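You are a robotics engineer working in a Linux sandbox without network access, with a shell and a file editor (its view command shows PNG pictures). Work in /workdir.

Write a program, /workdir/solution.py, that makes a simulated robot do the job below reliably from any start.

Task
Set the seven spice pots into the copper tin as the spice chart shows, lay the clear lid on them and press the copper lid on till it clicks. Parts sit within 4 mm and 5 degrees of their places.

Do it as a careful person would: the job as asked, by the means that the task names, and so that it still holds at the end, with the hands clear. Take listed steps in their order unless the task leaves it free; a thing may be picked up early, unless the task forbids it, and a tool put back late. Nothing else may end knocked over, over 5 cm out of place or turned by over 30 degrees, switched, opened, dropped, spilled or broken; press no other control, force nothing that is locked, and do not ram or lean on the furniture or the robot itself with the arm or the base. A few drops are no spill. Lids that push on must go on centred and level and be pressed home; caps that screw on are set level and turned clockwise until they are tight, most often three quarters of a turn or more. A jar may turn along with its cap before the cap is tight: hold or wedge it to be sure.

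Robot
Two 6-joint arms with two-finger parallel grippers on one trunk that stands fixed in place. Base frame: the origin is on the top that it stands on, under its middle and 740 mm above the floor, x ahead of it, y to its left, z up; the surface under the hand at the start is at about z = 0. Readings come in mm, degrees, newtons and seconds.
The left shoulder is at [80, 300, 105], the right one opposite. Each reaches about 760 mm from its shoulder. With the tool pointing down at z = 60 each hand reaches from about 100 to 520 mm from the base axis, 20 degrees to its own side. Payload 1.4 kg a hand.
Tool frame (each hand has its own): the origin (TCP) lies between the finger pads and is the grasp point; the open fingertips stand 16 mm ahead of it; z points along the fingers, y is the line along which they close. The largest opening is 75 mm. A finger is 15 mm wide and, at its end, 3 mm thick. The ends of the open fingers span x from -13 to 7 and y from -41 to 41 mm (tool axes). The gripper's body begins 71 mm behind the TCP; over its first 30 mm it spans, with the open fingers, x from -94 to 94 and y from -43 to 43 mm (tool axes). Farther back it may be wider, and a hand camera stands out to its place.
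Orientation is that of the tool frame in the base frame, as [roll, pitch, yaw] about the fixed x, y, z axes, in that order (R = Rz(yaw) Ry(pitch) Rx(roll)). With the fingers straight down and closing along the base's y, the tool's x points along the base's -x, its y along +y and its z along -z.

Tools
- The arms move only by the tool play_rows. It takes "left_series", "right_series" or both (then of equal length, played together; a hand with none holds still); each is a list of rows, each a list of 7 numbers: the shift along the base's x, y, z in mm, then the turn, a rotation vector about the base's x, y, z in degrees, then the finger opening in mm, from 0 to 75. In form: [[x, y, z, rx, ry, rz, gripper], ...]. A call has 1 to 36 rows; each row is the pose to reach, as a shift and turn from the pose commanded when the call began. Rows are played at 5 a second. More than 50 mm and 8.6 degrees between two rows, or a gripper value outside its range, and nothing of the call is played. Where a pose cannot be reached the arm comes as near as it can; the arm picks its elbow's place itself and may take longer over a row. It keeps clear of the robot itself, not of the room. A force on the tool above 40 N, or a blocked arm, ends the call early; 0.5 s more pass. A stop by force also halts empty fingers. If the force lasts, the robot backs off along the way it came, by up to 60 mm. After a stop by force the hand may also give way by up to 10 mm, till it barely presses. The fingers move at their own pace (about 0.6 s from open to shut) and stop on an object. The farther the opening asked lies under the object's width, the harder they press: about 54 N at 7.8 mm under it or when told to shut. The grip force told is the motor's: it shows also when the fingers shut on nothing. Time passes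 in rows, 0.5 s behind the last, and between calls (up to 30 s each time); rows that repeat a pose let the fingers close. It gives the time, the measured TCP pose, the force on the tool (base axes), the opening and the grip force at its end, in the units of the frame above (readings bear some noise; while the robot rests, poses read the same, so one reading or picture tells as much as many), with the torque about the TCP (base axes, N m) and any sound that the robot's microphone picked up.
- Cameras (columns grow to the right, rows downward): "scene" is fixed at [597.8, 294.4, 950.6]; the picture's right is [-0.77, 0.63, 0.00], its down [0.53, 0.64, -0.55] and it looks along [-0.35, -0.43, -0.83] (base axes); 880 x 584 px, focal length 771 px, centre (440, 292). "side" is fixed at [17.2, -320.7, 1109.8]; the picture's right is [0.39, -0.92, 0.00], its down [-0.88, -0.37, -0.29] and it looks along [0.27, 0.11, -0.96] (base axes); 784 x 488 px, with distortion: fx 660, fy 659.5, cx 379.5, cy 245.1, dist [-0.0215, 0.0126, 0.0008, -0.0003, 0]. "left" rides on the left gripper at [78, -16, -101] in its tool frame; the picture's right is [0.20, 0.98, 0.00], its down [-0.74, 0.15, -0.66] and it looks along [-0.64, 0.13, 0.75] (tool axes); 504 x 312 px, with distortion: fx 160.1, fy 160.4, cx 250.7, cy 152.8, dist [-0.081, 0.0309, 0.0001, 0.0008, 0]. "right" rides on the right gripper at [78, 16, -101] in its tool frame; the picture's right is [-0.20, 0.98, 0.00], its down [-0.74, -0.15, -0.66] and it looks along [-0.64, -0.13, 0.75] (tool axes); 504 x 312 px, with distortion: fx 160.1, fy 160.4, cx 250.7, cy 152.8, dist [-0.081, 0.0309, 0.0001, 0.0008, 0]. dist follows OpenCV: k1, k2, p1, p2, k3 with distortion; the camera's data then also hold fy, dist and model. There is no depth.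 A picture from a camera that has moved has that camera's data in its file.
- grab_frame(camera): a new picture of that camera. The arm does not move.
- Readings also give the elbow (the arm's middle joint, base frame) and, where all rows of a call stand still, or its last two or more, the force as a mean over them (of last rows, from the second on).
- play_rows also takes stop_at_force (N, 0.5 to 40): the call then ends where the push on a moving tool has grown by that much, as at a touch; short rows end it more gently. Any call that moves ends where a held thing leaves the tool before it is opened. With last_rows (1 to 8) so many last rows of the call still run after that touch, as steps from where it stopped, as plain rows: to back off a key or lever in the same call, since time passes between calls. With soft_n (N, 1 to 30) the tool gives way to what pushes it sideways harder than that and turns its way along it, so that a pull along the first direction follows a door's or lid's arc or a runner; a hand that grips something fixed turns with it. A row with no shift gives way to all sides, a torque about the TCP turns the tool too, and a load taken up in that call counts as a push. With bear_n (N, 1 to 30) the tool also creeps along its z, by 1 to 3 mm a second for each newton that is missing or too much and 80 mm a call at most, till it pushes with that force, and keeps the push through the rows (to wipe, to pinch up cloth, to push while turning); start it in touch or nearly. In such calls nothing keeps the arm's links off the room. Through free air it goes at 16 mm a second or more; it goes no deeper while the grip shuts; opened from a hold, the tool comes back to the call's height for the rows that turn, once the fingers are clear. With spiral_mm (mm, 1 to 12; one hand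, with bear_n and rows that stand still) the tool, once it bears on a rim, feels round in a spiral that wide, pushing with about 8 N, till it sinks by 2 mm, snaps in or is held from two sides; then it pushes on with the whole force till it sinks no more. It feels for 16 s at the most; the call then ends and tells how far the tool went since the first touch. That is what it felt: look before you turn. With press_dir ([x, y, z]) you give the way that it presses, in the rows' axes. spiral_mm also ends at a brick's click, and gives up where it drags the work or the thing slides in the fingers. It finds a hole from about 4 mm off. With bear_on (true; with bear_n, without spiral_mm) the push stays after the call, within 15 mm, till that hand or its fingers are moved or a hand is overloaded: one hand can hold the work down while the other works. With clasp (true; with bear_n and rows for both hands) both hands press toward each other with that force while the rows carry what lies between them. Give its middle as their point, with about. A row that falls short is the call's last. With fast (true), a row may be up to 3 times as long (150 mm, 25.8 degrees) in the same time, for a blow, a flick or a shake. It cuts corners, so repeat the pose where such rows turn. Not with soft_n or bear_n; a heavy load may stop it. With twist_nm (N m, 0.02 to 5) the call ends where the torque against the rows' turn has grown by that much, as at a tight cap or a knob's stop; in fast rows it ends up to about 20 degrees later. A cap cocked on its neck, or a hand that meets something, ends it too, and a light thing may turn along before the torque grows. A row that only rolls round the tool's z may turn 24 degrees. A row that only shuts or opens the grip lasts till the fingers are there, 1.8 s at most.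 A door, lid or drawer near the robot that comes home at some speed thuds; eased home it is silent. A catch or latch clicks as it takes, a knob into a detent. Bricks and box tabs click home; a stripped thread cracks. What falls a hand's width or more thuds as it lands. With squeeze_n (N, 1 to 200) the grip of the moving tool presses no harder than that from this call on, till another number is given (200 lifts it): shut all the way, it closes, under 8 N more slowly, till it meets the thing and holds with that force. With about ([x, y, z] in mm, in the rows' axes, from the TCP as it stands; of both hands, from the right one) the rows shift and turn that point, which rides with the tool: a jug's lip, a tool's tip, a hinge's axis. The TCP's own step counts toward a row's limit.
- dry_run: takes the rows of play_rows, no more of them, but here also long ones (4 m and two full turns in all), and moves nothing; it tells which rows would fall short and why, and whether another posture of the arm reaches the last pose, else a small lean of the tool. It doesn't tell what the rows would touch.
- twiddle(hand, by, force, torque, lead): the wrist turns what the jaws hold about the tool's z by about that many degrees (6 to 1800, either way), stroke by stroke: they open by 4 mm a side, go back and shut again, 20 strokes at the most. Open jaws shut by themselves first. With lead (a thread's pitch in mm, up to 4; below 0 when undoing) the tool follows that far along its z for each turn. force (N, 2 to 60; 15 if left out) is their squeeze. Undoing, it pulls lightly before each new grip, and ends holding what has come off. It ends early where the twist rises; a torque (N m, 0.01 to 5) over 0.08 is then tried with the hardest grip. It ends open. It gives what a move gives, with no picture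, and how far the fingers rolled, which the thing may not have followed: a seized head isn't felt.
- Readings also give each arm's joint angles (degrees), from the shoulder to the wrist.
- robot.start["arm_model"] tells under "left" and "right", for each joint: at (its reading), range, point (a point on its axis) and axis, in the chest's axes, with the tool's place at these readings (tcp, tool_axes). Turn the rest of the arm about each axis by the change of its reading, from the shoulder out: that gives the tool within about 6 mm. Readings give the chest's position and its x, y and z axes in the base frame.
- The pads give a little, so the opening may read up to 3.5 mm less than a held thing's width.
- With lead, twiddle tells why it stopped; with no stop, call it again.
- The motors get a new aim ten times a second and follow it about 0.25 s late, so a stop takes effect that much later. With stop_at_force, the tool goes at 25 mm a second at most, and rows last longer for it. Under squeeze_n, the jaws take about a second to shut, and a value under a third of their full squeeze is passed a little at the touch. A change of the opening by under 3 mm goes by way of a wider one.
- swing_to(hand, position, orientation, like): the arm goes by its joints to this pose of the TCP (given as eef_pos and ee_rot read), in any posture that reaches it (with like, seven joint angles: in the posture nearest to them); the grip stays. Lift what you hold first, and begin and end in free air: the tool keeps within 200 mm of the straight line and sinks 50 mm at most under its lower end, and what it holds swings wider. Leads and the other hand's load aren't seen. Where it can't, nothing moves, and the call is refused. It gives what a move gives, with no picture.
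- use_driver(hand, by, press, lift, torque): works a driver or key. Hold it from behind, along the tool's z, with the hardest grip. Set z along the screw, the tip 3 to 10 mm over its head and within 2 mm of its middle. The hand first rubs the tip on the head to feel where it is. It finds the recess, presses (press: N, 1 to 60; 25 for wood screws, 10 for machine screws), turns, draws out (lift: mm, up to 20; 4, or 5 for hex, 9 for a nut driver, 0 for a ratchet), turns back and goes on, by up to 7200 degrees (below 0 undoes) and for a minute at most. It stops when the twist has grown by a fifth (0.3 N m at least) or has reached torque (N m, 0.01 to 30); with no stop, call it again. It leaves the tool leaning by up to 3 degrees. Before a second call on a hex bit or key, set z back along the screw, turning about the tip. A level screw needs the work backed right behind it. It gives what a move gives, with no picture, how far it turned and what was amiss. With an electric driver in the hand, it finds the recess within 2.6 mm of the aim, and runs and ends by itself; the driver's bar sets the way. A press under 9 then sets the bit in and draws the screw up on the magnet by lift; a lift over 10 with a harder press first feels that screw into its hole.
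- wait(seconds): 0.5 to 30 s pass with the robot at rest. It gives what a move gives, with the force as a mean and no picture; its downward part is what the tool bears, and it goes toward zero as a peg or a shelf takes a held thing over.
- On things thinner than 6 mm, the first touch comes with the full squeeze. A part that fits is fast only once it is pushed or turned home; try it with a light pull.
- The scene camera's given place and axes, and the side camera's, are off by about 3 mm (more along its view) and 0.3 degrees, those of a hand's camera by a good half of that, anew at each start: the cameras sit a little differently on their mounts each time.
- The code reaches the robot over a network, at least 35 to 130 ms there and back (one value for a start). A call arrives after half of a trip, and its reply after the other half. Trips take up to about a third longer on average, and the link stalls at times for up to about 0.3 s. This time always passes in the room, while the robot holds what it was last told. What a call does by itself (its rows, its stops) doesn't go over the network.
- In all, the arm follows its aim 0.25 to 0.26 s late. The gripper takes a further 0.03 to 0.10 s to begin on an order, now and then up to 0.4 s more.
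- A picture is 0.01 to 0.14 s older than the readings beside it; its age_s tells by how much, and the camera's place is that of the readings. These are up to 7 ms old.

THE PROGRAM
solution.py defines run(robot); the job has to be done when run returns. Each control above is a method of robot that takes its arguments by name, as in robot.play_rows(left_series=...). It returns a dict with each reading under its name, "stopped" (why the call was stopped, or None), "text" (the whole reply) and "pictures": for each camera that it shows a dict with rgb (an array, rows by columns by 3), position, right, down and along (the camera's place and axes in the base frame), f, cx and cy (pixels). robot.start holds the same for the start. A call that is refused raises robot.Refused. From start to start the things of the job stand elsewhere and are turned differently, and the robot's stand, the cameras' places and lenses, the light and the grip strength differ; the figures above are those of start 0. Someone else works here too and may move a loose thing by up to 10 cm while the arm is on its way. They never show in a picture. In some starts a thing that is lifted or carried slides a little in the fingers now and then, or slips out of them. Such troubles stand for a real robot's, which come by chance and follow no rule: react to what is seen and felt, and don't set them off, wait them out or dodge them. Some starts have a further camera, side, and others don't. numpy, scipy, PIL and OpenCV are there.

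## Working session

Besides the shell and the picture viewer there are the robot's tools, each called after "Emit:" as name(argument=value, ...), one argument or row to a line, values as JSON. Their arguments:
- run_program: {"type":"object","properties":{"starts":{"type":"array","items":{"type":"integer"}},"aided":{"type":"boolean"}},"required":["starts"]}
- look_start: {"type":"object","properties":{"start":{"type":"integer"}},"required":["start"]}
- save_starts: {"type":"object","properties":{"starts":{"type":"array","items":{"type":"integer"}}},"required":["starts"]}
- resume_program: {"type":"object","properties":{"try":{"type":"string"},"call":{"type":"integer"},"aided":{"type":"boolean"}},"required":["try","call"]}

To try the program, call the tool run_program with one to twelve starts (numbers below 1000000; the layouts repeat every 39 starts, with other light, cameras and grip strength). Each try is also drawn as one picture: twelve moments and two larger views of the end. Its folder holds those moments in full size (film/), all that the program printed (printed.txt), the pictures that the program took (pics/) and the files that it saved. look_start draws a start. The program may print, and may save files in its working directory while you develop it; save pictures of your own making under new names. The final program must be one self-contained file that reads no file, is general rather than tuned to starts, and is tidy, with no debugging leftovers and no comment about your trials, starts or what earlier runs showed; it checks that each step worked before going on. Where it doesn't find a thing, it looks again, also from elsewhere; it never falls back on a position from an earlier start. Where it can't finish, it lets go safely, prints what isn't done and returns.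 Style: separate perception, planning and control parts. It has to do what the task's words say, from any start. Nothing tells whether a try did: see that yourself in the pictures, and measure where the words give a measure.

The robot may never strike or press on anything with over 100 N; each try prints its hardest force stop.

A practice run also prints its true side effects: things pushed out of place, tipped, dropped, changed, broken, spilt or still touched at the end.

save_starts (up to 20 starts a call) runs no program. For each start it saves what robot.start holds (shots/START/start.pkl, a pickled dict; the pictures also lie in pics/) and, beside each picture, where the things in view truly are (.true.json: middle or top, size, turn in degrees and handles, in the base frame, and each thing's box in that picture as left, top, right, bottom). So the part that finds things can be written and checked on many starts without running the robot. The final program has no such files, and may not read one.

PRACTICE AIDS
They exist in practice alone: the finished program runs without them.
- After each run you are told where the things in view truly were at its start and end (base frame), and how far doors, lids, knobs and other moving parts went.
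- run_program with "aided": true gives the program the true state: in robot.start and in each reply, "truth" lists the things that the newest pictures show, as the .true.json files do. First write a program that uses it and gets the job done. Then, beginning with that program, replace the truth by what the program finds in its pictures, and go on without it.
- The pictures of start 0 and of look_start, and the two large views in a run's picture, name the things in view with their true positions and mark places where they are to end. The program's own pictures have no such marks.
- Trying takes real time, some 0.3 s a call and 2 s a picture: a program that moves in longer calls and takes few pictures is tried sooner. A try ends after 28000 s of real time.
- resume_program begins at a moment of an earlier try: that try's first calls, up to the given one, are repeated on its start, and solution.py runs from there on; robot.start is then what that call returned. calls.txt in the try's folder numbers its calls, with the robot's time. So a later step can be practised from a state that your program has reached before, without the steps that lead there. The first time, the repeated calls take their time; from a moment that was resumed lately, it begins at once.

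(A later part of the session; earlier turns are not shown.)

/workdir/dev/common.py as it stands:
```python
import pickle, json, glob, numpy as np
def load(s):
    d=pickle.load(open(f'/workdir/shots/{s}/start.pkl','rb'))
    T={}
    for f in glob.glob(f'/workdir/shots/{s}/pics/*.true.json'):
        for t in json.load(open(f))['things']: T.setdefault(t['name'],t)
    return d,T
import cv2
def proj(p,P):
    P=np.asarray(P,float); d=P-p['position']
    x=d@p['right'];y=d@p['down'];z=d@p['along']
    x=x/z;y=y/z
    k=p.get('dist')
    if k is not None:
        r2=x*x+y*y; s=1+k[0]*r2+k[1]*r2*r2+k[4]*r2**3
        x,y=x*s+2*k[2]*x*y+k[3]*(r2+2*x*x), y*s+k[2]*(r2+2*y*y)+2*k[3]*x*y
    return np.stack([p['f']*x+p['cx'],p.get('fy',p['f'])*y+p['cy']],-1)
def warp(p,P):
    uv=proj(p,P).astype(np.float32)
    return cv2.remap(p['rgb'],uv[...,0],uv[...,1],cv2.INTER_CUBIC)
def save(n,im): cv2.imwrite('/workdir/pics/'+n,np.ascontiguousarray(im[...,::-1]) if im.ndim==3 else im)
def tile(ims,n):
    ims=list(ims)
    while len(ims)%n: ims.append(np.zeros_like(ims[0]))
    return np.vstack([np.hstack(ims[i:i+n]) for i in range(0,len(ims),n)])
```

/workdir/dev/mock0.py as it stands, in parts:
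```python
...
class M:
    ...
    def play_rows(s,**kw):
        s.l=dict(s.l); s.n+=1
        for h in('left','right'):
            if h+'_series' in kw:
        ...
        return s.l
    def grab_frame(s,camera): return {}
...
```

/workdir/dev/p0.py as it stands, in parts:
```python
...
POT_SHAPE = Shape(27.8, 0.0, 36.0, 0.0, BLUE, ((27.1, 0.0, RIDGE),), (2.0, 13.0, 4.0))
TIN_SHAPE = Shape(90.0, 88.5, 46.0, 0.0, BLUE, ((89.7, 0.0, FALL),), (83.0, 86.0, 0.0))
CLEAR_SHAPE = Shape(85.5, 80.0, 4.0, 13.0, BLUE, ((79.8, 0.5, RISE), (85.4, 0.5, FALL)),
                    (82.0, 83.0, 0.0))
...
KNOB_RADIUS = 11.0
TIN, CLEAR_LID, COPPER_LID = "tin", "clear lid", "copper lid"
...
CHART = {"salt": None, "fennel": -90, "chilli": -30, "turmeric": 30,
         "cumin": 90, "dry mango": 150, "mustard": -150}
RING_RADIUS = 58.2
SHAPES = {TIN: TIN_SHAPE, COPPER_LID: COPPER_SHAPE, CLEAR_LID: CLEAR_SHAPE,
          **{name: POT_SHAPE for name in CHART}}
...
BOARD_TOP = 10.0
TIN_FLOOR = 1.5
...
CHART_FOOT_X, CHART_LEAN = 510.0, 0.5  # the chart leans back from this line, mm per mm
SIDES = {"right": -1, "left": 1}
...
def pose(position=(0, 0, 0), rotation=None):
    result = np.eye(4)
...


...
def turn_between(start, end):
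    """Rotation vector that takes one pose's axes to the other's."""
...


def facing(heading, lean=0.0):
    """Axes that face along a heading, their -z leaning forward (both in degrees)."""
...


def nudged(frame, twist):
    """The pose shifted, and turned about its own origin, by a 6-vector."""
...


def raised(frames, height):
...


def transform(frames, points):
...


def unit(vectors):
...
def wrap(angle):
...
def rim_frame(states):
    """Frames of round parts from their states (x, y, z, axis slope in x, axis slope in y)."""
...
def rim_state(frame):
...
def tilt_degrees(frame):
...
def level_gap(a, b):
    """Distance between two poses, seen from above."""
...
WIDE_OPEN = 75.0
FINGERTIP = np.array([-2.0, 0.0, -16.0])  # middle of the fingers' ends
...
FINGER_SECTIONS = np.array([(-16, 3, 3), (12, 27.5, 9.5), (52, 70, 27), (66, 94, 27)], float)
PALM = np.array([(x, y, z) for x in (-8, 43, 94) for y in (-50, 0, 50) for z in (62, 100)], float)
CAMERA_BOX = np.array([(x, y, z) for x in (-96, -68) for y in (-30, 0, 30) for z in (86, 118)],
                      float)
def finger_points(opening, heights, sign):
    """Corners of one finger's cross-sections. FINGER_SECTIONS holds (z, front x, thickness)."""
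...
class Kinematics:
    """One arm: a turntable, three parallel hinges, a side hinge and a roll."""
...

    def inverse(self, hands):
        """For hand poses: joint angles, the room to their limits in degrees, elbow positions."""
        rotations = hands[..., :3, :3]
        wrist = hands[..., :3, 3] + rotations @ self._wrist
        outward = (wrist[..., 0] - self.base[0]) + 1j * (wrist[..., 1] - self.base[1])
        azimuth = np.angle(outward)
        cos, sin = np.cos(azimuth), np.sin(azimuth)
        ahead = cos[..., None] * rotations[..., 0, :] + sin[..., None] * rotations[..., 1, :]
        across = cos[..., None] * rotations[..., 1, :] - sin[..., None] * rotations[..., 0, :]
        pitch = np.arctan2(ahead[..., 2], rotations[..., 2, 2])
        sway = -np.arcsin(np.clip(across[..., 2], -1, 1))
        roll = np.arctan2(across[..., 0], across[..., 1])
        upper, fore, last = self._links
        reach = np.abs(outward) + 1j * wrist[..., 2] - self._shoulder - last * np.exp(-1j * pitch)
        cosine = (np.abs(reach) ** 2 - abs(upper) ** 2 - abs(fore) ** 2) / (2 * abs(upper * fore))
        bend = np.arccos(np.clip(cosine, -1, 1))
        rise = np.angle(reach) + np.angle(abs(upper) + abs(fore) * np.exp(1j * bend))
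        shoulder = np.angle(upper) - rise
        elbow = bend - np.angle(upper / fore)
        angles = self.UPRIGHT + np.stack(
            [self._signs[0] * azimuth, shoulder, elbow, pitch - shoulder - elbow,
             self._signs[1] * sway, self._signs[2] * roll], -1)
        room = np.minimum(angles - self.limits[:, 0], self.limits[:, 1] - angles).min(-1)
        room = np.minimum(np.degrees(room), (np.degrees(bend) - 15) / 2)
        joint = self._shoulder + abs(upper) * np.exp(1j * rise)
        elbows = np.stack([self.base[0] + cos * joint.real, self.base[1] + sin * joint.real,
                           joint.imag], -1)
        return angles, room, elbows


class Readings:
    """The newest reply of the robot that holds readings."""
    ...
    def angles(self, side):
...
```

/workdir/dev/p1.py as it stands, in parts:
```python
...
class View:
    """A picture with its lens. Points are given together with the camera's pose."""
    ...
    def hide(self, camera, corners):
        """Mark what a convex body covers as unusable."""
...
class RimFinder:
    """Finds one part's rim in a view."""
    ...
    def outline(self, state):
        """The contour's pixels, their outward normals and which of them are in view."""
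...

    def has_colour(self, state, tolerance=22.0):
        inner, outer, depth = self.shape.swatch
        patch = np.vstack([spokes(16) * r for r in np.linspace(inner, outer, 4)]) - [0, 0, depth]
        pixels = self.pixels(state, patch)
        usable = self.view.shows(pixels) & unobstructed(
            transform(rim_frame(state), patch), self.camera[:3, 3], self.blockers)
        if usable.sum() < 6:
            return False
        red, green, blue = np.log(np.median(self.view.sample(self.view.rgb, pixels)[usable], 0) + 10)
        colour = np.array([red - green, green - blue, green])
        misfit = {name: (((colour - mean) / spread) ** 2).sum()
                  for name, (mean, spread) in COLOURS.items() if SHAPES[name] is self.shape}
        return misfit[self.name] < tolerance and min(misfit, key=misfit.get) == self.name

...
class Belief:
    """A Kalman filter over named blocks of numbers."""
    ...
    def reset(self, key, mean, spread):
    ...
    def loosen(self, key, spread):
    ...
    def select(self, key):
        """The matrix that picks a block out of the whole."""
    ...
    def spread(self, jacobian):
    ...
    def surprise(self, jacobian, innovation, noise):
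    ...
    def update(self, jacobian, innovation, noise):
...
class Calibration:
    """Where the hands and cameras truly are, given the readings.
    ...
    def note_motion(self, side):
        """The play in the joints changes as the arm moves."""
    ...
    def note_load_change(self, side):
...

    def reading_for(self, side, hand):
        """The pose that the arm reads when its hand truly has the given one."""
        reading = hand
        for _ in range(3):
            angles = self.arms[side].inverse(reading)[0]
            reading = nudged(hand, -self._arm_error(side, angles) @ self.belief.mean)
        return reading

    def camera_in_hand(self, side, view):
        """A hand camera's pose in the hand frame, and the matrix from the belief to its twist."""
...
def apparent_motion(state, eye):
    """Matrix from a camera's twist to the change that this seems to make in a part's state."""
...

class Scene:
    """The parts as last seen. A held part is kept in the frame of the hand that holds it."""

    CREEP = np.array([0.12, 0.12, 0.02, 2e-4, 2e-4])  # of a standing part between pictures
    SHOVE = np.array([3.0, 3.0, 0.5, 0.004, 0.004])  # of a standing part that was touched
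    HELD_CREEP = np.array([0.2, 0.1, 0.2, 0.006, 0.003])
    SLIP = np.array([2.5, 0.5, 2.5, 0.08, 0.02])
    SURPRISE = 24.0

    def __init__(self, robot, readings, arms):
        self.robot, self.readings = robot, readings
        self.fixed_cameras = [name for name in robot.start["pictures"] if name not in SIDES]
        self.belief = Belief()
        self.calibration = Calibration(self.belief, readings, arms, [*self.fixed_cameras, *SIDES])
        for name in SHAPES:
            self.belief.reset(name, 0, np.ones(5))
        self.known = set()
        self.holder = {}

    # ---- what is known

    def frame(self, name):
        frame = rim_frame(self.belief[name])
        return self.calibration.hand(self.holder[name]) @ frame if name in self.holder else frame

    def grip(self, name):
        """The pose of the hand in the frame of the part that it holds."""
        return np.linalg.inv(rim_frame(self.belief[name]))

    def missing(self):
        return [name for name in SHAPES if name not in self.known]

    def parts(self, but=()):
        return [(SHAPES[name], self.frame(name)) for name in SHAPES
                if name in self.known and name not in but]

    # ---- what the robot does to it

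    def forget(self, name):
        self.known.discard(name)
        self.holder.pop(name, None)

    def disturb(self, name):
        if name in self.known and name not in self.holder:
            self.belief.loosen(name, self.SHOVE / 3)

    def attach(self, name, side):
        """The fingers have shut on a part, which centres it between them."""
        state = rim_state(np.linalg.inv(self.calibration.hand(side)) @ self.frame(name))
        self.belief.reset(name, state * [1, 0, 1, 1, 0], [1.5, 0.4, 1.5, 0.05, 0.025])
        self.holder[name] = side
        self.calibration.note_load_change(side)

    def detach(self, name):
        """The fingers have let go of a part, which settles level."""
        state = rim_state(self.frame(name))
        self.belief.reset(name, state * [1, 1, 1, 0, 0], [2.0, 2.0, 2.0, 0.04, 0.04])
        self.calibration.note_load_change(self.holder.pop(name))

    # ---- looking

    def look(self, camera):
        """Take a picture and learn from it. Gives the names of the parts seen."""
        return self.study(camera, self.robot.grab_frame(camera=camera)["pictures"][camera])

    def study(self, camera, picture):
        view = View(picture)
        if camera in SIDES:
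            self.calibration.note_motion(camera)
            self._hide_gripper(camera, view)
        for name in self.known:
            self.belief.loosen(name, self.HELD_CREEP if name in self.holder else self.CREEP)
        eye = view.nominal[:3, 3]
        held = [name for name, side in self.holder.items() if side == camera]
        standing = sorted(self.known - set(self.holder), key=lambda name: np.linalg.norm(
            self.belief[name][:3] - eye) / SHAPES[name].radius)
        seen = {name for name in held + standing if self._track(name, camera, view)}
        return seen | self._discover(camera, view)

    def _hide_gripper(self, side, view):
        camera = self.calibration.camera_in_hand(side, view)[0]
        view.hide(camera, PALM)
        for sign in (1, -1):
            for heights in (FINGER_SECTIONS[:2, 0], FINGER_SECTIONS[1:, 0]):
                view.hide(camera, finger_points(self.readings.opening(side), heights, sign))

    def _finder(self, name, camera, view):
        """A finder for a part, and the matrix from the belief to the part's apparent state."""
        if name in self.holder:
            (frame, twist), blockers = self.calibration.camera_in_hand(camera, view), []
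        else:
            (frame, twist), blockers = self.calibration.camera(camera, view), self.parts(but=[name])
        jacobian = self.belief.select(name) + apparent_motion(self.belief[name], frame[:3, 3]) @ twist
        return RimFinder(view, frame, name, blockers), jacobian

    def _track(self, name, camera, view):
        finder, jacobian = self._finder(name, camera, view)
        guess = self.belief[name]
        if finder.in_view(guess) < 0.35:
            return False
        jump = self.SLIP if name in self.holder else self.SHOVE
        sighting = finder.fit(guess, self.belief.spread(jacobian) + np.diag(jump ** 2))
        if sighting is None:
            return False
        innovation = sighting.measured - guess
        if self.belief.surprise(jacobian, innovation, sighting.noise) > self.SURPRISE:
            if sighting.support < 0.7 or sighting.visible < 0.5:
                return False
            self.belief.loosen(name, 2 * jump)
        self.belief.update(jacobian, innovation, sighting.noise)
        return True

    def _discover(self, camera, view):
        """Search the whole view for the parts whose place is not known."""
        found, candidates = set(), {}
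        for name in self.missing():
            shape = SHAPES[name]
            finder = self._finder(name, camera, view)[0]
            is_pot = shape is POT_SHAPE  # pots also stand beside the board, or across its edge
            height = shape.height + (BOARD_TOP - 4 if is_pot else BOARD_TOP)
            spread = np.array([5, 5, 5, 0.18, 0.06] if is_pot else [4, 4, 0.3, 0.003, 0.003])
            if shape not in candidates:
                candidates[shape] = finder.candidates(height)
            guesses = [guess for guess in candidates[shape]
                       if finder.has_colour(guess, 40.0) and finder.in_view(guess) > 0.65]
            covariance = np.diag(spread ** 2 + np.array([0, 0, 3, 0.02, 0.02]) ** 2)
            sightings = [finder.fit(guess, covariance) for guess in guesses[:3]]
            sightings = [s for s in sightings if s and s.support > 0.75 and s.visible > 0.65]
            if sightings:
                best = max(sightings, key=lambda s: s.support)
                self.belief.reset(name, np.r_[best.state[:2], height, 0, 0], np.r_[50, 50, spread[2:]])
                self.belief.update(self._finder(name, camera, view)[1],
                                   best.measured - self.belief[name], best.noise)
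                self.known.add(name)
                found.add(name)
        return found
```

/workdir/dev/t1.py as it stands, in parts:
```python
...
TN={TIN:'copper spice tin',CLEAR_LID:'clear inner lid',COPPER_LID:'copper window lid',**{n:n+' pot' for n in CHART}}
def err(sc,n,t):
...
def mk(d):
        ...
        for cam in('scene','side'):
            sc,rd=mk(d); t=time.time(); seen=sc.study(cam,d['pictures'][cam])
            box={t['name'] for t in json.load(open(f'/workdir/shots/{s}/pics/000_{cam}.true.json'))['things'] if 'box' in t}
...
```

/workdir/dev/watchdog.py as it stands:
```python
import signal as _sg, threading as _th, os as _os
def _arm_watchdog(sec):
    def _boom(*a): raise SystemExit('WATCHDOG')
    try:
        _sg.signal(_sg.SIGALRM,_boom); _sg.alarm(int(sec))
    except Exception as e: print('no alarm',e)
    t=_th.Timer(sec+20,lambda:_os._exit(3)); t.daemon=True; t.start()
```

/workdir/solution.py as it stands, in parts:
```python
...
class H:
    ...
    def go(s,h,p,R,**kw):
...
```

```bash
cd /workdir/dev; cat o1.txt; cat > t2.py <<'E'
from t1 import *
import t1
from common import save,tile
crops=[]
of=RimFinder.fit
def fit(s,g,c):
    r=of(s,g,c)
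    if r is None or s.name in(CLEAR_LID,):
        st=g if r is None else r.state; px,n,v=s.outline(st); c0=px[v].mean(0) if v.any() else px.mean(0); w=int(max(np.ptp(px[v],axis=0).max()*1.3,30))
        im=cv2.resize(cv2.getRectSubPix(s.view.rgb.astype(np.uint8),(w,w),tuple(map(float,c0))),(200,200),interpolation=cv2.INTER_CUBIC)
        for u in px[v]: cv2.circle(im,tuple(((u-c0)*200/w+99.5).round().astype(int)),0,(255,0,0) if r is None else (0,255,0))
        cv2.putText(im,f'{i} {s.name[:6]} '+('' if r is None else f'{r.support:.2f}'),(2,12),0,.45,(255,255,0)); crops.append(im)
    return r
RimFinder.fit=fit
d,log=pickle.load(open(f'../runs/010_start10/log.pkl','rb')); sc,rd=mk(d)
for i,l in enumerate(log):
    rd.reply=l['last']; T={t['name']:t for t in l['out']['truth']}
    if TIN in sc.known and TN[TIN] in T and np.abs(err(sc,TIN,T[TN[TIN]])).max()>25: sc.forget(TIN)
    seen=sc.study(l['cam'],l['out']['pictures'][l['cam']])
    if i in(14,49):
        for n in sc.known:
            if TN[n] in T: print(i,n,err(sc,n,T[TN[n]]),np.sqrt(np.diag(sc.belief.spread(sc.belief.select(n))))*[1,1,1,57,57])
print(len(crops)); save('a.png',tile(crops[:32],8))
E
timeout 100 python3 t2.py
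```

```text
0 | 8 miss [copp, chil]  | 8 miss [tin]  0.7
2 | 8 miss [copp, must]  | 9 miss [copp] BAD cumin [114.5 367.5  -2.6  19.3] 0.6
4 | 8 miss [clea, must]  | 6 miss [tin, copp, salt, chil]  0.6
6 | 9 miss [tin]  | 8 miss [tin, chil]  0.8
8 | 8 miss [copp, salt]  | 7 miss [copp, clea, chil]  0.6
10 | 7 miss [copp, cumi, must]  | 7 miss [tin, cumi, must]  0.6
12 | 8 miss [copp]  | 8 miss [clea, salt] BAD tin [  8.2 344.5  -0.    0. ] 0.6
14 | 8 miss [salt, cumi]  | 8 miss [salt, cumi]  0.6
16 | 7 miss [copp, chil, must]  | 8 miss [copp, clea]  0.6
18 | 9 miss [chil]  | 8 miss [copp]  0.6
20 | 8 miss [salt]  | 7 miss [copp, clea, cumi]  0.6
22 | 8 miss [tin, chil]  | 4 miss [tin, clea, fenn, chil, turm, dry ] BAD salt [139.7 -49.5   7.4  27.6] 0.5
24 | 6 miss [copp, salt]  | 4 miss [tin, copp, chil, cumi]  0.5
26 | 8 miss [copp, chil]  | 8 miss [copp, chil]  0.6
28 | 9 miss [clea]  | 8 miss [tin]  0.5
30 | 9 miss [copp]  | 9 miss [turm]  0.6
32 | 7 miss [cumi, must]  | 7 miss [tin, chil, must]  0.5
34 | 8 miss [copp, salt]  | 8 miss [must]  0.6
36 | 5 miss [tin, chil, cumi, must]  | 9 miss [copp]  0.6
38 | 7 miss [copp, clea, salt]  | 7 miss [copp, clea, salt]  0.6
14 tin [-0.4  0.4  0.2  0. ] [3.4 3.1 0.2 0.1 0.1]
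14 chilli [ 0.6  0.3 -0.9  0.6] [3.7 3.5 0.5 0.6 0.5]
14 copper lid [-0.5 -0.1 -0.7  0.1] [3.2 3.3 0.3 0.1 0.1]
14 turmeric [ 0.2  0.8 -1.7  1. ] [3.9 3.5 0.6 0.6 0.6]
14 dry mango [-2.7 -3.5  5.2  3.5] [4.1 3.8 3.3 1.6 1.1]
14 salt [-1.8 -0.9  1.7  3.6] [3.4 3.  0.6 0.6 0.5]
14 fennel [-1.2  0.8 -0.3  2.5] [3.7 3.  0.6 0.6 0.5]
14 clear lid [-0.6 -0.1 -0.6  0.1] [4.5 3.6 0.3 0.2 0.2]
14 cumin [ 0.1 -0.3 -0.   0.5] [3.3 3.5 0.4 0.4 0.4]
14 mustard [-0.1 -0.  -0.1  0.1] [3.3 3.3 0.3 0.4 0.4]
49 tin [-4.5  1.2  0.2  0.2] [2.7 2.6 0.2 0.1 0.1]
49 chilli [-4.5  2.2 -0.8  0.8] [2.9 2.9 0.4 0.2 0.2]
49 copper lid [-3.7  0.6 -0.8  0.1] [2.8 2.8 0.3 0.1 0.1]
49 turmeric [-5.1  2.2 -1.2  0.3] [3.  2.8 0.3 0.3 0.3]
49 dry mango [-5.8  0.8  0.   2.1] [3.  2.5 0.5 0.4 0.4]
49 salt [-6.2  0.4  1.3  3.1] [2.7 2.5 0.4 0.4 0.4]
49 fennel [-5.1  0.5 -0.2  1.7] [2.8 2.5 0.4 0.3 0.3]
49 clear lid [-6.9  1.4 -0.6  0.2] [3.4 2.8 0.3 0.1 0.1]
49 cumin [-3.4  1.5 -0.2  1. ] [2.7 2.9 0.4 0.3 0.3]
49 mustard [-4.   1.  -0.3  0.4] [2.7 2.8 0.3 0.3 0.2]
48
```

View /workdir/pics/a.png

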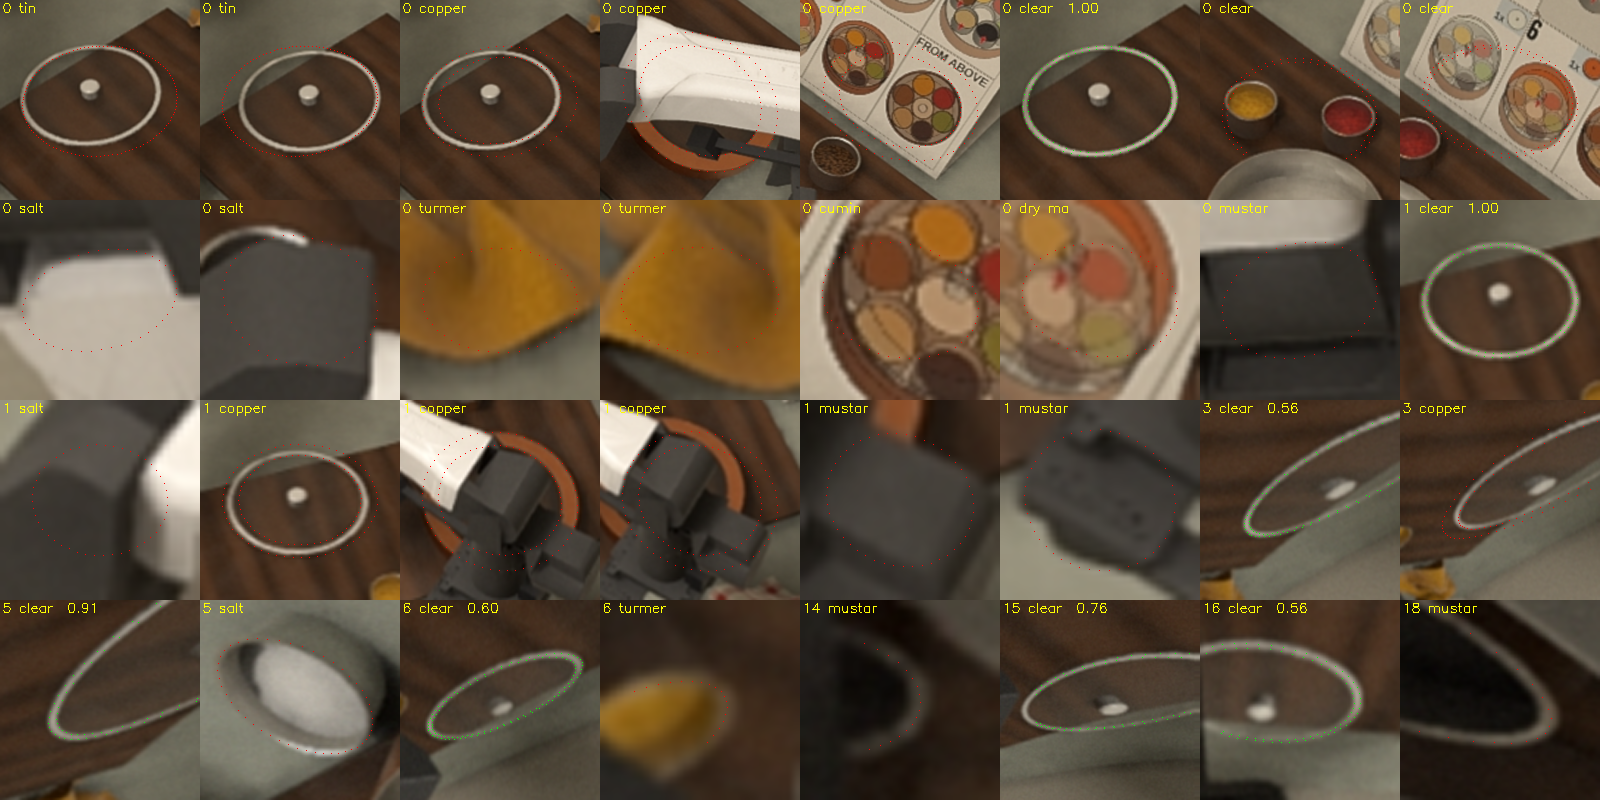

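```bash
cd /workdir/dev; python3 - <<'E'
import re
s=open('p0.py').read()
s=s.replace('''    def inverse(self, hands):
        """For hand poses: joint angles, the room to their limits in degrees, elbow positions."""''','''    def inverse(self, hands, bias=0.0):
        """For hand poses: joint angles, the room to their limits in degrees, elbow positions.

        The bias is what the joints read beyond their true angles.
        """''').replace("angles = self.UPRIGHT + np.stack(","angles = self.UPRIGHT + bias + np.stack(")
open('p0.py','w').write(s)
s=open('p1.py').read()
s=s.replace('''    def reading_for(self''','''    def joint_bias(self, side):
        return self.readings.angles(side) - self.arms[side].inverse(self.hand(side))[0]

    def reading_for(self''')
i=s.index('class Scene:')
s=s[:i]+'''class Scene:
    """The parts as last seen. A held part is kept in the frame of the hand that holds it."""

    CREEP = np.array([0.12, 0.12, 0.02, 2e-4, 2e-4])  # of a standing part between pictures
    SHOVE = np.array([3.0, 3.0, 0.5, 0.004, 0.004])  # of a standing part that was touched
    HELD_CREEP = np.array([0.2, 0.1, 0.2, 0.006, 0.003])
    SLIP = np.array([2.5, 0.5, 2.5, 0.08, 0.02])
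    SURPRISE = 24.0

    def __init__(self, robot, readings, arms):
        self.robot, self.readings = robot, readings
        self.fixed_cameras = [name for name in robot.start["pictures"] if name not in SIDES]
        self.belief = Belief()
        self.calibration = Calibration(self.belief, readings, arms, [*self.fixed_cameras, *SIDES])
        for name in SHAPES:
            self.belief.reset(name, 0, np.ones(5))
        self.known = set()
        self.confirmed = set()  # seen from near by
        self.covered = set()  # under a lid, and no longer looked for
        self.holder = {}
        self._settled = set()
        self._misses = dict.fromkeys(SHAPES, 0)

    # ---- what is known

    def frame(self, name):
        frame = rim_frame(self.belief[name])
        return self.calibration.hand(self.holder[name]) @ frame if name in self.holder else frame

    def grip(self, name):
        """The pose of the hand in the frame of the part that it holds."""
        return np.linalg.inv(rim_frame(self.belief[name]))

    def missing(self):
        return [name for name in SHAPES if name not in self.known]

    def parts(self, but=()):
        return [(SHAPES[name], self.frame(name)) for name in SHAPES
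                if name in self.known and name not in but]

    def in_tin(self):
        """The parts that stand where the tin was last seen."""
        return [name for name in SHAPES if name in self.known and name not in (TIN, *self.holder)
                and level_gap(self.frame(name), self.frame(TIN)) < TIN_SHAPE.radius]

    # ---- what the robot does to it

    def forget(self, name):
        for names in (self.known, self.confirmed, self._settled):
            names.discard(name)
        self.holder.pop(name, None)
        self._misses[name] = 0

    def attach(self, name, side):
        """The fingers have shut on a part, which centres it between them."""
        state = rim_state(np.linalg.inv(self.calibration.hand(side)) @ self.frame(name))
        self.belief.reset(name, state * [1, 0, 1, 1, 0], [1.5, 0.4, 1.5, 0.05, 0.025])
        self.holder[name] = side
        self._settled.discard(name)
        self.calibration.note_load_change(side)

    def detach(self, name):
        """The fingers have let go of a part, which settles level and may nudge its neighbours."""
        frame = self.frame(name)
        for other in self.known - {name}:
            if level_gap(frame, self.frame(other)) < SHAPES[name].radius + SHAPES[other].radius + 10:
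                self.belief.loosen(other, self.SHOVE / 3)
        self.belief.reset(name, rim_state(frame) * [1, 1, 1, 0, 0], [2.0, 2.0, 2.0, 0.04, 0.04])
        self.calibration.note_load_change(self.holder.pop(name))

    # ---- looking

    def look(self, camera):
        """Take a picture and learn from it. Gives the names of the parts seen."""
        return self.study(camera, self.robot.grab_frame(camera=camera)["pictures"][camera])

    def study(self, camera, picture):
        view = View(picture)
        if camera in SIDES:
            self.calibration.note_motion(camera)
            self._hide_gripper(camera, view)
        for name in self.known:
            self.belief.loosen(name, self.HELD_CREEP if name in self.holder else self.CREEP)
        held = [name for name, side in self.holder.items() if side == camera]
        largest_first = sorted(
            self.known - self.covered - set(self.holder), key=lambda name: np.linalg.norm(
                self.belief[name][:3] - view.nominal[:3, 3]) / SHAPES[name].radius)
        seen = {name for name in held + largest_first if self._track(name, camera, view)}
        seen |= self._discover(camera, view)
        for name in CHART:
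            if name in self.confirmed and name not in self._settled and name not in self.holder:
                self._settle(name)
        return seen

    def _hide_gripper(self, side, view):
        camera = self.calibration.camera_in_hand(side, view)[0]
        view.hide(camera, PALM)
        for sign in (1, -1):
            for heights in (FINGER_SECTIONS[:2, 0], FINGER_SECTIONS[1:, 0]):
                view.hide(camera, finger_points(self.readings.opening(side), heights, sign))

    def _finder(self, name, camera, view):
        """A finder for a part, and the matrix from the belief to the part's apparent state."""
        if name in self.holder:
            (frame, twist), blockers = self.calibration.camera_in_hand(camera, view), []
        else:
            (frame, twist), blockers = self.calibration.camera(camera, view), self.parts(but=[name])
        jacobian = self.belief.select(name) + apparent_motion(self.belief[name], frame[:3, 3]) @ twist
        return RimFinder(view, frame, name, blockers), jacobian

    def _track(self, name, camera, view):
        """Look for a part where it should be. One that is twice not there counts as lost."""
        finder, jacobian = self._finder(name, camera, view)
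        guess = self.belief[name]
        in_view = finder.in_view(guess)
        tin_in_doubt = TIN not in self.known or self._misses[TIN]
        if in_view < 0.35 or (tin_in_doubt and name in self.in_tin()):
            return False
        near = camera in SIDES and finder.pixel_size(guess) < 2.0
        jump = self.SLIP if name in self.holder else self.SHOVE
        sighting = finder.fit(guess, self.belief.spread(jacobian) + np.diag(jump ** 2))
        if sighting is None:
            if near and in_view > 0.55 and name not in self.holder:
                self._misses[name] += 1
                if self._misses[name] >= 2 or name not in self.confirmed:
                    self.forget(name)
            return False
        innovation = sighting.measured - guess
        if self.belief.surprise(jacobian, innovation, sighting.noise) > self.SURPRISE:
            if sighting.support < 0.7 or sighting.visible < 0.5:
                return False
            self.belief.loosen(name, 2 * jump)
        self.belief.update(jacobian, innovation, sighting.noise)
        self._misses[name] = 0
        if near and sighting.visible > 0.55:
            self.confirmed.add(name)
        return True

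    def _discover(self, camera, view):
        """Search the whole view for the parts whose place is not known."""
        found, candidates = set(), {}
        for name in self.missing():
            shape = SHAPES[name]
            finder = self._finder(name, camera, view)[0]
            is_pot = shape is POT_SHAPE  # pots also stand beside the board, or across its edge
            height = shape.height + (BOARD_TOP - 4 if is_pot else BOARD_TOP)
            spread = np.array([5, 5, 5, 0.18, 0.06] if is_pot else [4, 4, 0.3, 0.003, 0.003])
            if shape not in candidates:
                candidates[shape] = finder.candidates(height)
            guesses = [guess for guess in candidates[shape] if finder.pixel_size(guess) < 2.6
                       and finder.has_colour(guess, 40.0) and finder.in_view(guess) > 0.6]
            covariance = np.diag(spread ** 2 + np.array([0, 0, 3, 0.02, 0.02]) ** 2)
            sightings = [finder.fit(guess, covariance) for guess in guesses[:3]]
            sightings = [s for s in sightings if s and s.support > 0.75 and s.visible > 0.6]
            if sightings:
                best = max(sightings, key=lambda s: s.support)
                contents, before = self.in_tin() if name == TIN else [], self.belief[name]
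                self.belief.reset(name, np.r_[best.state[:2], height, 0, 0], np.r_[50, 50, spread[2:]])
                self.belief.update(self._finder(name, camera, view)[1],
                                   best.measured - self.belief[name], best.noise)
                for other in contents:
                    shifted = self.belief[other] + (self.belief[name] - before) * [1, 1, 0, 0, 0]
                    self.belief.reset(other, shifted, 1.5 * self.SHOVE)
                self.known.add(name)
                found.add(name)
        return found

    def _settle(self, name):
        """A pot that looks about level, at about the height of a surface, stands flat on it."""
        standing = self.belief.select(name)[2:]
        surfaces = [BOARD_TOP + TIN_FLOOR] if name in self.in_tin() else [0.0, BOARD_TOP]
        for surface in surfaces:
            innovation = [surface + POT_SHAPE.height, 0, 0] - self.belief[name][2:]
            if (abs(innovation[0]) < 2.5 and tilt_degrees(self.frame(name)) < 5
                    and self.belief.spread(standing)[0, 0] < 1.5 ** 2):
                self.belief.update(standing, innovation, np.diag([0.3, 0.002, 0.002]) ** 2)
                self._settled.add(name)


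'''
s=s.replace('''    def has_colour(self''','''    def pixel_size(self, state):
        return np.linalg.norm(self.camera[:3, 3] - state[:3]) / self.view.focal[0]

    def has_colour(self''')
open('p1.py','w').write(s)
E
cat > p2.py <<'E'
# ======================================================================================
# Planning
# ======================================================================================

CARRY_HEIGHT = 70.0  # of a carried part's foot
TRAVEL_HEIGHT = 102.0  # of an empty hand
POT_GRIP_DEPTH = 11.0
RELEASE_GAP = 5.0  # how much wider than the part the fingers open in the tin
HEADINGS = np.array([pose(rotation=facing(heading)) for heading in range(-180, 180, 6)])
MAST = (((0, 0, 0), (0, 0, 10), 56.0), ((0, 0, 30), (0, 0, 120), 42.0),
        ((0, 0, 130), (-160, 0, 560), 24.0))


def place_of(name, tin):
    """Where a part belongs, given the tin's frame."""
    pot_rims = tin[2, 3] - TIN_SHAPE.height + TIN_FLOOR + POT_SHAPE.height
    height = {CLEAR_LID: pot_rims + CLEAR_SHAPE.height, COPPER_LID: tin[2, 3] + 2}.get(name, pot_rims)
    offset = np.zeros(3) if CHART.get(name) is None else facing(CHART[name])[:, 0] * RING_RADIUS
    return pose(np.r_[tin[:2, 3], height] + offset)


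def grip_width(shape):
    return 2 * (KNOB_RADIUS if shape.knob else shape.radius)


def grips_for(shape):
    """Hand poses in a part's frame, with a small cost for the less handy ones.

    A pot is held across its wall just under the rim, so that only the thin fingertips go
    between its neighbours; a lid is held by its knob.
    """
    if shape.knob:
        options = [(lean, 0.0, 2.5 + 0.1 * abs(lean)) for lean in (-10, 0, 10, 20, 28)]
    else:
        options = [(lean, shift, -POT_GRIP_DEPTH) for lean in (0, 10, 20, 28) for shift in (-3, 0, 3)]
        options += [(lean, 0.15 * lean, -POT_GRIP_DEPTH - 4) for lean in (-12, -24, -36, -48)]
    grips = [pose([shift, 0, height] - facing(0, lean) @ FINGERTIP, facing(0, lean))
             for lean, shift, height in options]
    costs = [((lean - 6) / 35) ** 2 + (shift / 8) ** 2 for lean, shift, _ in options]
    return np.array(grips), np.array(costs)


def hand_points(opening):
    """Points on the hand's surface, dense at the fingertips."""
    heights = [*range(-16, 8, 2), 12, 30, 52, 66]
    corners = np.vstack([finger_points(opening, heights, sign) for sign in (1, -1)])
    return np.vstack([corners, (corners[1::4] + corners[3::4]) / 2, PALM, CAMERA_BOX])


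def distance_to_part(points, shape, frame):
    local = (points - frame[:3, 3]) @ frame[:3, :3]
    radial = np.hypot(local[..., 0], local[..., 1])

    def distance(beside, above):
        return np.where(above > 0, np.hypot(np.maximum(beside, 0), above), np.maximum(beside, above))

    beside = radial - shape.radius
    if shape is TIN_SHAPE:
        beside = np.maximum(beside, shape.hole - radial)
    result = distance(beside, local[..., 2])
    if shape.knob:
        result = np.minimum(result, distance(radial - KNOB_RADIUS, local[..., 2] - shape.knob))
    return result


def distance_to_capsule(points, start, end, radius):
    start, axis = np.asarray(start, float), np.subtract(end, start)
    share = np.clip(((points - start) * axis).sum(-1) / (axis * axis).sum(-1), 0, 1)
    return np.linalg.norm(points - start - share[..., None] * axis, axis=-1) - radius


def shortfall(value, ample, least):
    """A cost that is zero from ample on, one at least, and without bound below that."""
    return np.where(value < least, np.inf, (np.maximum(ample - value, 0) / (ample - least)) ** 2)


def above(hands, height):
    """The poses lifted to a height, unless they are higher."""
    return raised(hands, np.maximum(height - hands[..., 2, 3], 0))


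def carry_lift(shape, frame):
    """How far a part must rise from a place to pass over the others."""
    return max(CARRY_HEIGHT + (6 if shape.knob else 0) + shape.height - frame[2, 3], 10.0)


@dataclass
class Plan:
    side: str
    grasp: np.ndarray  # the hand's pose in the frame of the part as it stands
    opening: float
    cost: float
    stopover: np.ndarray = None  # where to set the part down if it cannot go straight to its place


class Planner:
    """Chooses the arm, the grip and the hand's heading. The parts are round, so the heading
    for setting one down is free of the heading for picking it up."""

    BULK = np.vstack([PALM, CAMERA_BOX, [(45, 0, 190)],
                      *(finger_points(WIDE_OPEN, (-16, 52), sign) for sign in (1, -1))])
    STOPOVER_COST = 2.5

    def __init__(self, scene, arms):
        self.scene, self.arms = scene, arms

    def posture_cost(self, side, hands):
        """Cost of hand poses by their nearness to joint limits, the robot itself and the chart."""
        arm = self.arms[side]
        _, room, elbows = arm.inverse(hands, self.scene.calibration.joint_bias(side))
        points = transform(hands, self.BULK)
        capsules = [*MAST, (np.r_[arm.base, 105], elbows[..., None, :], 45.0)]
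        capsules += [(np.r_[a.base, 0], np.r_[a.base, 105], 52.0) for a in self.arms.values()]
        gap = np.min([distance_to_capsule(points, *capsule).min(-1) for capsule in capsules], 0)
        chart = (CHART_FOOT_X + CHART_LEAN * points[..., 2] - points[..., 0]).min(-1)
        return (1.5 * shortfall(room, 10, 1.5) + 3 * shortfall(gap, 35, -8)
                + 3 * np.minimum(shortfall(chart, 20, 0), 2))

    def costs(self, side, hands, opening, lift, parts):
        """Cost of coming down to hand poses among the parts, and of rising from them."""
        cost = self.posture_cost(side, hands) + self.posture_cost(side, raised(hands, lift)) / 2
        usable = np.isfinite(cost)
        points = transform(hands[usable], hand_points(opening))
        gap = np.full(len(points), np.inf)
        for shape, frame in parts:
            if level_gap(frame, hands[0, 0]) < shape.radius + 140:
                gap = np.minimum(gap, distance_to_part(points, shape, frame).min(-1))
        cost[usable] += 8 * shortfall(gap, 5, -3)
        return cost

    def direct(self, name, source, target):
        """The best way for one hand to take a part from one place to another, or None."""
        shape, parts = SHAPES[name], self.scene.parts(but=[name])
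        grips, handiness = grips_for(shape)
        grasps = HEADINGS[None] @ grips[:, None]
        narrow = grip_width(shape) + RELEASE_GAP
        best = None
        for side in SIDES:
            placing = self.costs(side, target @ grasps, narrow, carry_lift(shape, target), parts)
            for opening, extra in ((narrow + 13, 0.0), (narrow + 2, 1.5)):
                picking = self.costs(side, source @ grasps, opening, carry_lift(shape, source), parts)
                total = picking + (placing.min(1) + handiness + extra)[:, None]
                index = np.unravel_index(total.argmin(), total.shape)
                if total[index] < (best.cost if best else np.inf):
                    best = Plan(side, grasps[index], opening, total[index])
        return best

    def plan(self, name, target):
        """How to pick a part up: to go straight to the target, or to a free spot on the way."""
        source = self.scene.frame(name)
        best = self.direct(name, source, target)
        if best and best.cost < 2 * self.STOPOVER_COST:
            return best
        for spot in self.free_spots(name, source, target)[:8]:
            first, second = self.direct(name, source, spot), self.direct(name, spot, target)
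            if first and second:
                cost = first.cost + second.cost + self.STOPOVER_COST
                if best is None or cost < best.cost:
                    best = Plan(first.side, first.grasp, first.opening, cost, spot)
        return best

    def free_spots(self, name, source, target):
        """Free places on the board between the arms, those nearest to the way first."""
        shape, parts = SHAPES[name], self.scene.parts(but=[name])
        spots = [pose([x, y, BOARD_TOP + shape.height])
                 for x in np.linspace(180 + shape.radius, 460 - shape.radius, 5)
                 for y in np.linspace(-270 + shape.radius, 200 - shape.radius, 9)]
        free = [spot for spot in spots if all(
            level_gap(spot, frame) > shape.radius + other.radius + 18 for other, frame in parts)]
        return sorted(free, key=lambda spot: level_gap(spot, source) + 1.5 * level_gap(spot, target))

    def heading_for(self, name, side, target):
        """The turn about the upright with which a held part is best set down, or None."""
        shape = SHAPES[name]
        hands = (target @ HEADINGS @ self.scene.grip(name))[None]
        cost = self.costs(side, hands, grip_width(shape) + RELEASE_GAP, carry_lift(shape, target),
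                          self.scene.parts(but=[name]))[0]
        return HEADINGS[cost.argmin()] if np.isfinite(cost.min()) else None

    def viewpoint(self, side, point, height):
        """A hand pose from which its camera looks down on a point, and its cost."""
        ahead = np.array([pose([shift, 0, 0], facing(0, lean))
                          for shift, lean in ((25, 0), (25, 12), (-10, 12), (-50, 22))])
        hands = pose(np.r_[point[:2], height]) @ HEADINGS[None] @ ahead[:, None]
        roll = self.arms[side].inverse(hands)[0][..., 5]
        cost = self.posture_cost(side, hands) + 0.3 * roll ** 2 + 0.4 * np.arange(4)[:, None]
        index = np.unravel_index(cost.argmin(), cost.shape)
        return hands[index], cost[index]


def straight_path(start, end, step, turn_step=np.radians(7.0)):
    twist = np.r_[end[:3, 3] - start[:3, 3], turn_between(start, end)]
    count = int(max(np.linalg.norm(twist[:3]) / step, np.linalg.norm(twist[3:]) / turn_step)) + 1
    return [nudged(start, twist * (i + 1) / count) for i in range(count)]


def travel_path(start, end, base, step, keep_off=210.0):
    """A path between two raised poses that keeps off the arm's base, turns the hand only while
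    it is away from the base, and turns it the way that the wrist can roll."""

    def pushed_out(frame):
        result, outward = frame.copy(), frame[:2, 3] - base
        result[:2, 3] = base + unit(outward) * max(np.linalg.norm(outward), keep_off)
        return result

    def heading(frame):
        azimuth = np.arctan2(*(frame[:2, 3] - base)[::-1])
        return azimuth + wrap(np.arctan2(frame[1, 0], frame[0, 0]) - azimuth)

    first, last = pushed_out(start), pushed_out(end)
    swing = heading(last) - heading(first)
    lean = turn_between(first, nudged(last, np.r_[0, 0, 0, 0, 0, -swing]))
    shift = last[:3, 3] - first[:3, 3]
    count = int(max(np.linalg.norm(shift) / step,
                    np.degrees(abs(swing) + np.linalg.norm(lean)) / 6.5)) + 1
    path = [start]
    for share in np.linspace(0, 1, count + 1):
        between = nudged(nudged(first, share * np.r_[shift, lean]), share * np.r_[0, 0, 0, 0, 0, swing])
        path += straight_path(path[-1], pushed_out(between), 1.2 * step)
    return path[1:] + straight_path(last, end, step)


E
cat > p3.py <<'E'
# ======================================================================================
# Control
# ======================================================================================


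class Setback(Exception):
    """A step did not work out; it may be tried again after a new look."""


class Arm:
    """Moves one hand to true poses."""

    ROWS_PER_CALL = 22  # keeps a call's turn well under half a circle

    def __init__(self, robot, side, readings, calibration):
        self.robot, self.side, self.readings, self.calibration = robot, side, readings, calibration
        self.base = calibration.arms[side].base
        self.opening = WIDE_OPEN

    def hand(self):
        return self.calibration.hand(self.side)

    def width(self):
        return self.readings.opening(self.side)

    def play(self, twists, **options):
        """Play rows. Gives whether they ran to their end."""
        rows = [[*map(float, twist[:3]), *map(float, np.degrees(twist[3:])), float(self.opening)]
                for twist in twists]
        self.readings.reply = self.robot.play_rows(**{self.side + "_series": rows}, **options)
        return not self.readings.reply["stopped"]

    def _follow(self, path, **options):
        origin = self.readings.hand(self.side)
        for first in range(0, len(path), self.ROWS_PER_CALL):
            stretch = path[first:first + self.ROWS_PER_CALL]
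            twists = [np.r_[p[:3, 3] - origin[:3, 3], turn_between(origin, p)] for p in stretch]
            if not self.play(twists + twists[-1:], **options):
                return False
            origin = stretch[-1]
        return True

    def move(self, target, step=12.0, **options):
        """Go straight to a pose."""
        reading = self.calibration.reading_for(self.side, target)
        return self._follow(straight_path(self.readings.hand(self.side), reading, step), **options)

    def travel(self, target, step=38.0):
        """Go from one raised pose to another."""
        reading = self.calibration.reading_for(self.side, target)
        arrived = self._follow(travel_path(self.readings.hand(self.side), reading, self.base, step))
        return arrived and np.linalg.norm(self.hand()[:3, 3] - target[:3, 3]) < 20

    def align(self, target, point, tolerance, tries=4):
        """Correct the pose till a point that rides with the hand is right, seen from above."""
        for attempt in range(tries + 1):
            error = transform(target, point[None])[0] - transform(self.hand(), point[None])[0]
            if attempt == tries or (np.linalg.norm(error[:2]) < tolerance and abs(error[2]) < 1.5):
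                return np.linalg.norm(error)
            self.move(target)

    def set_opening(self, opening):
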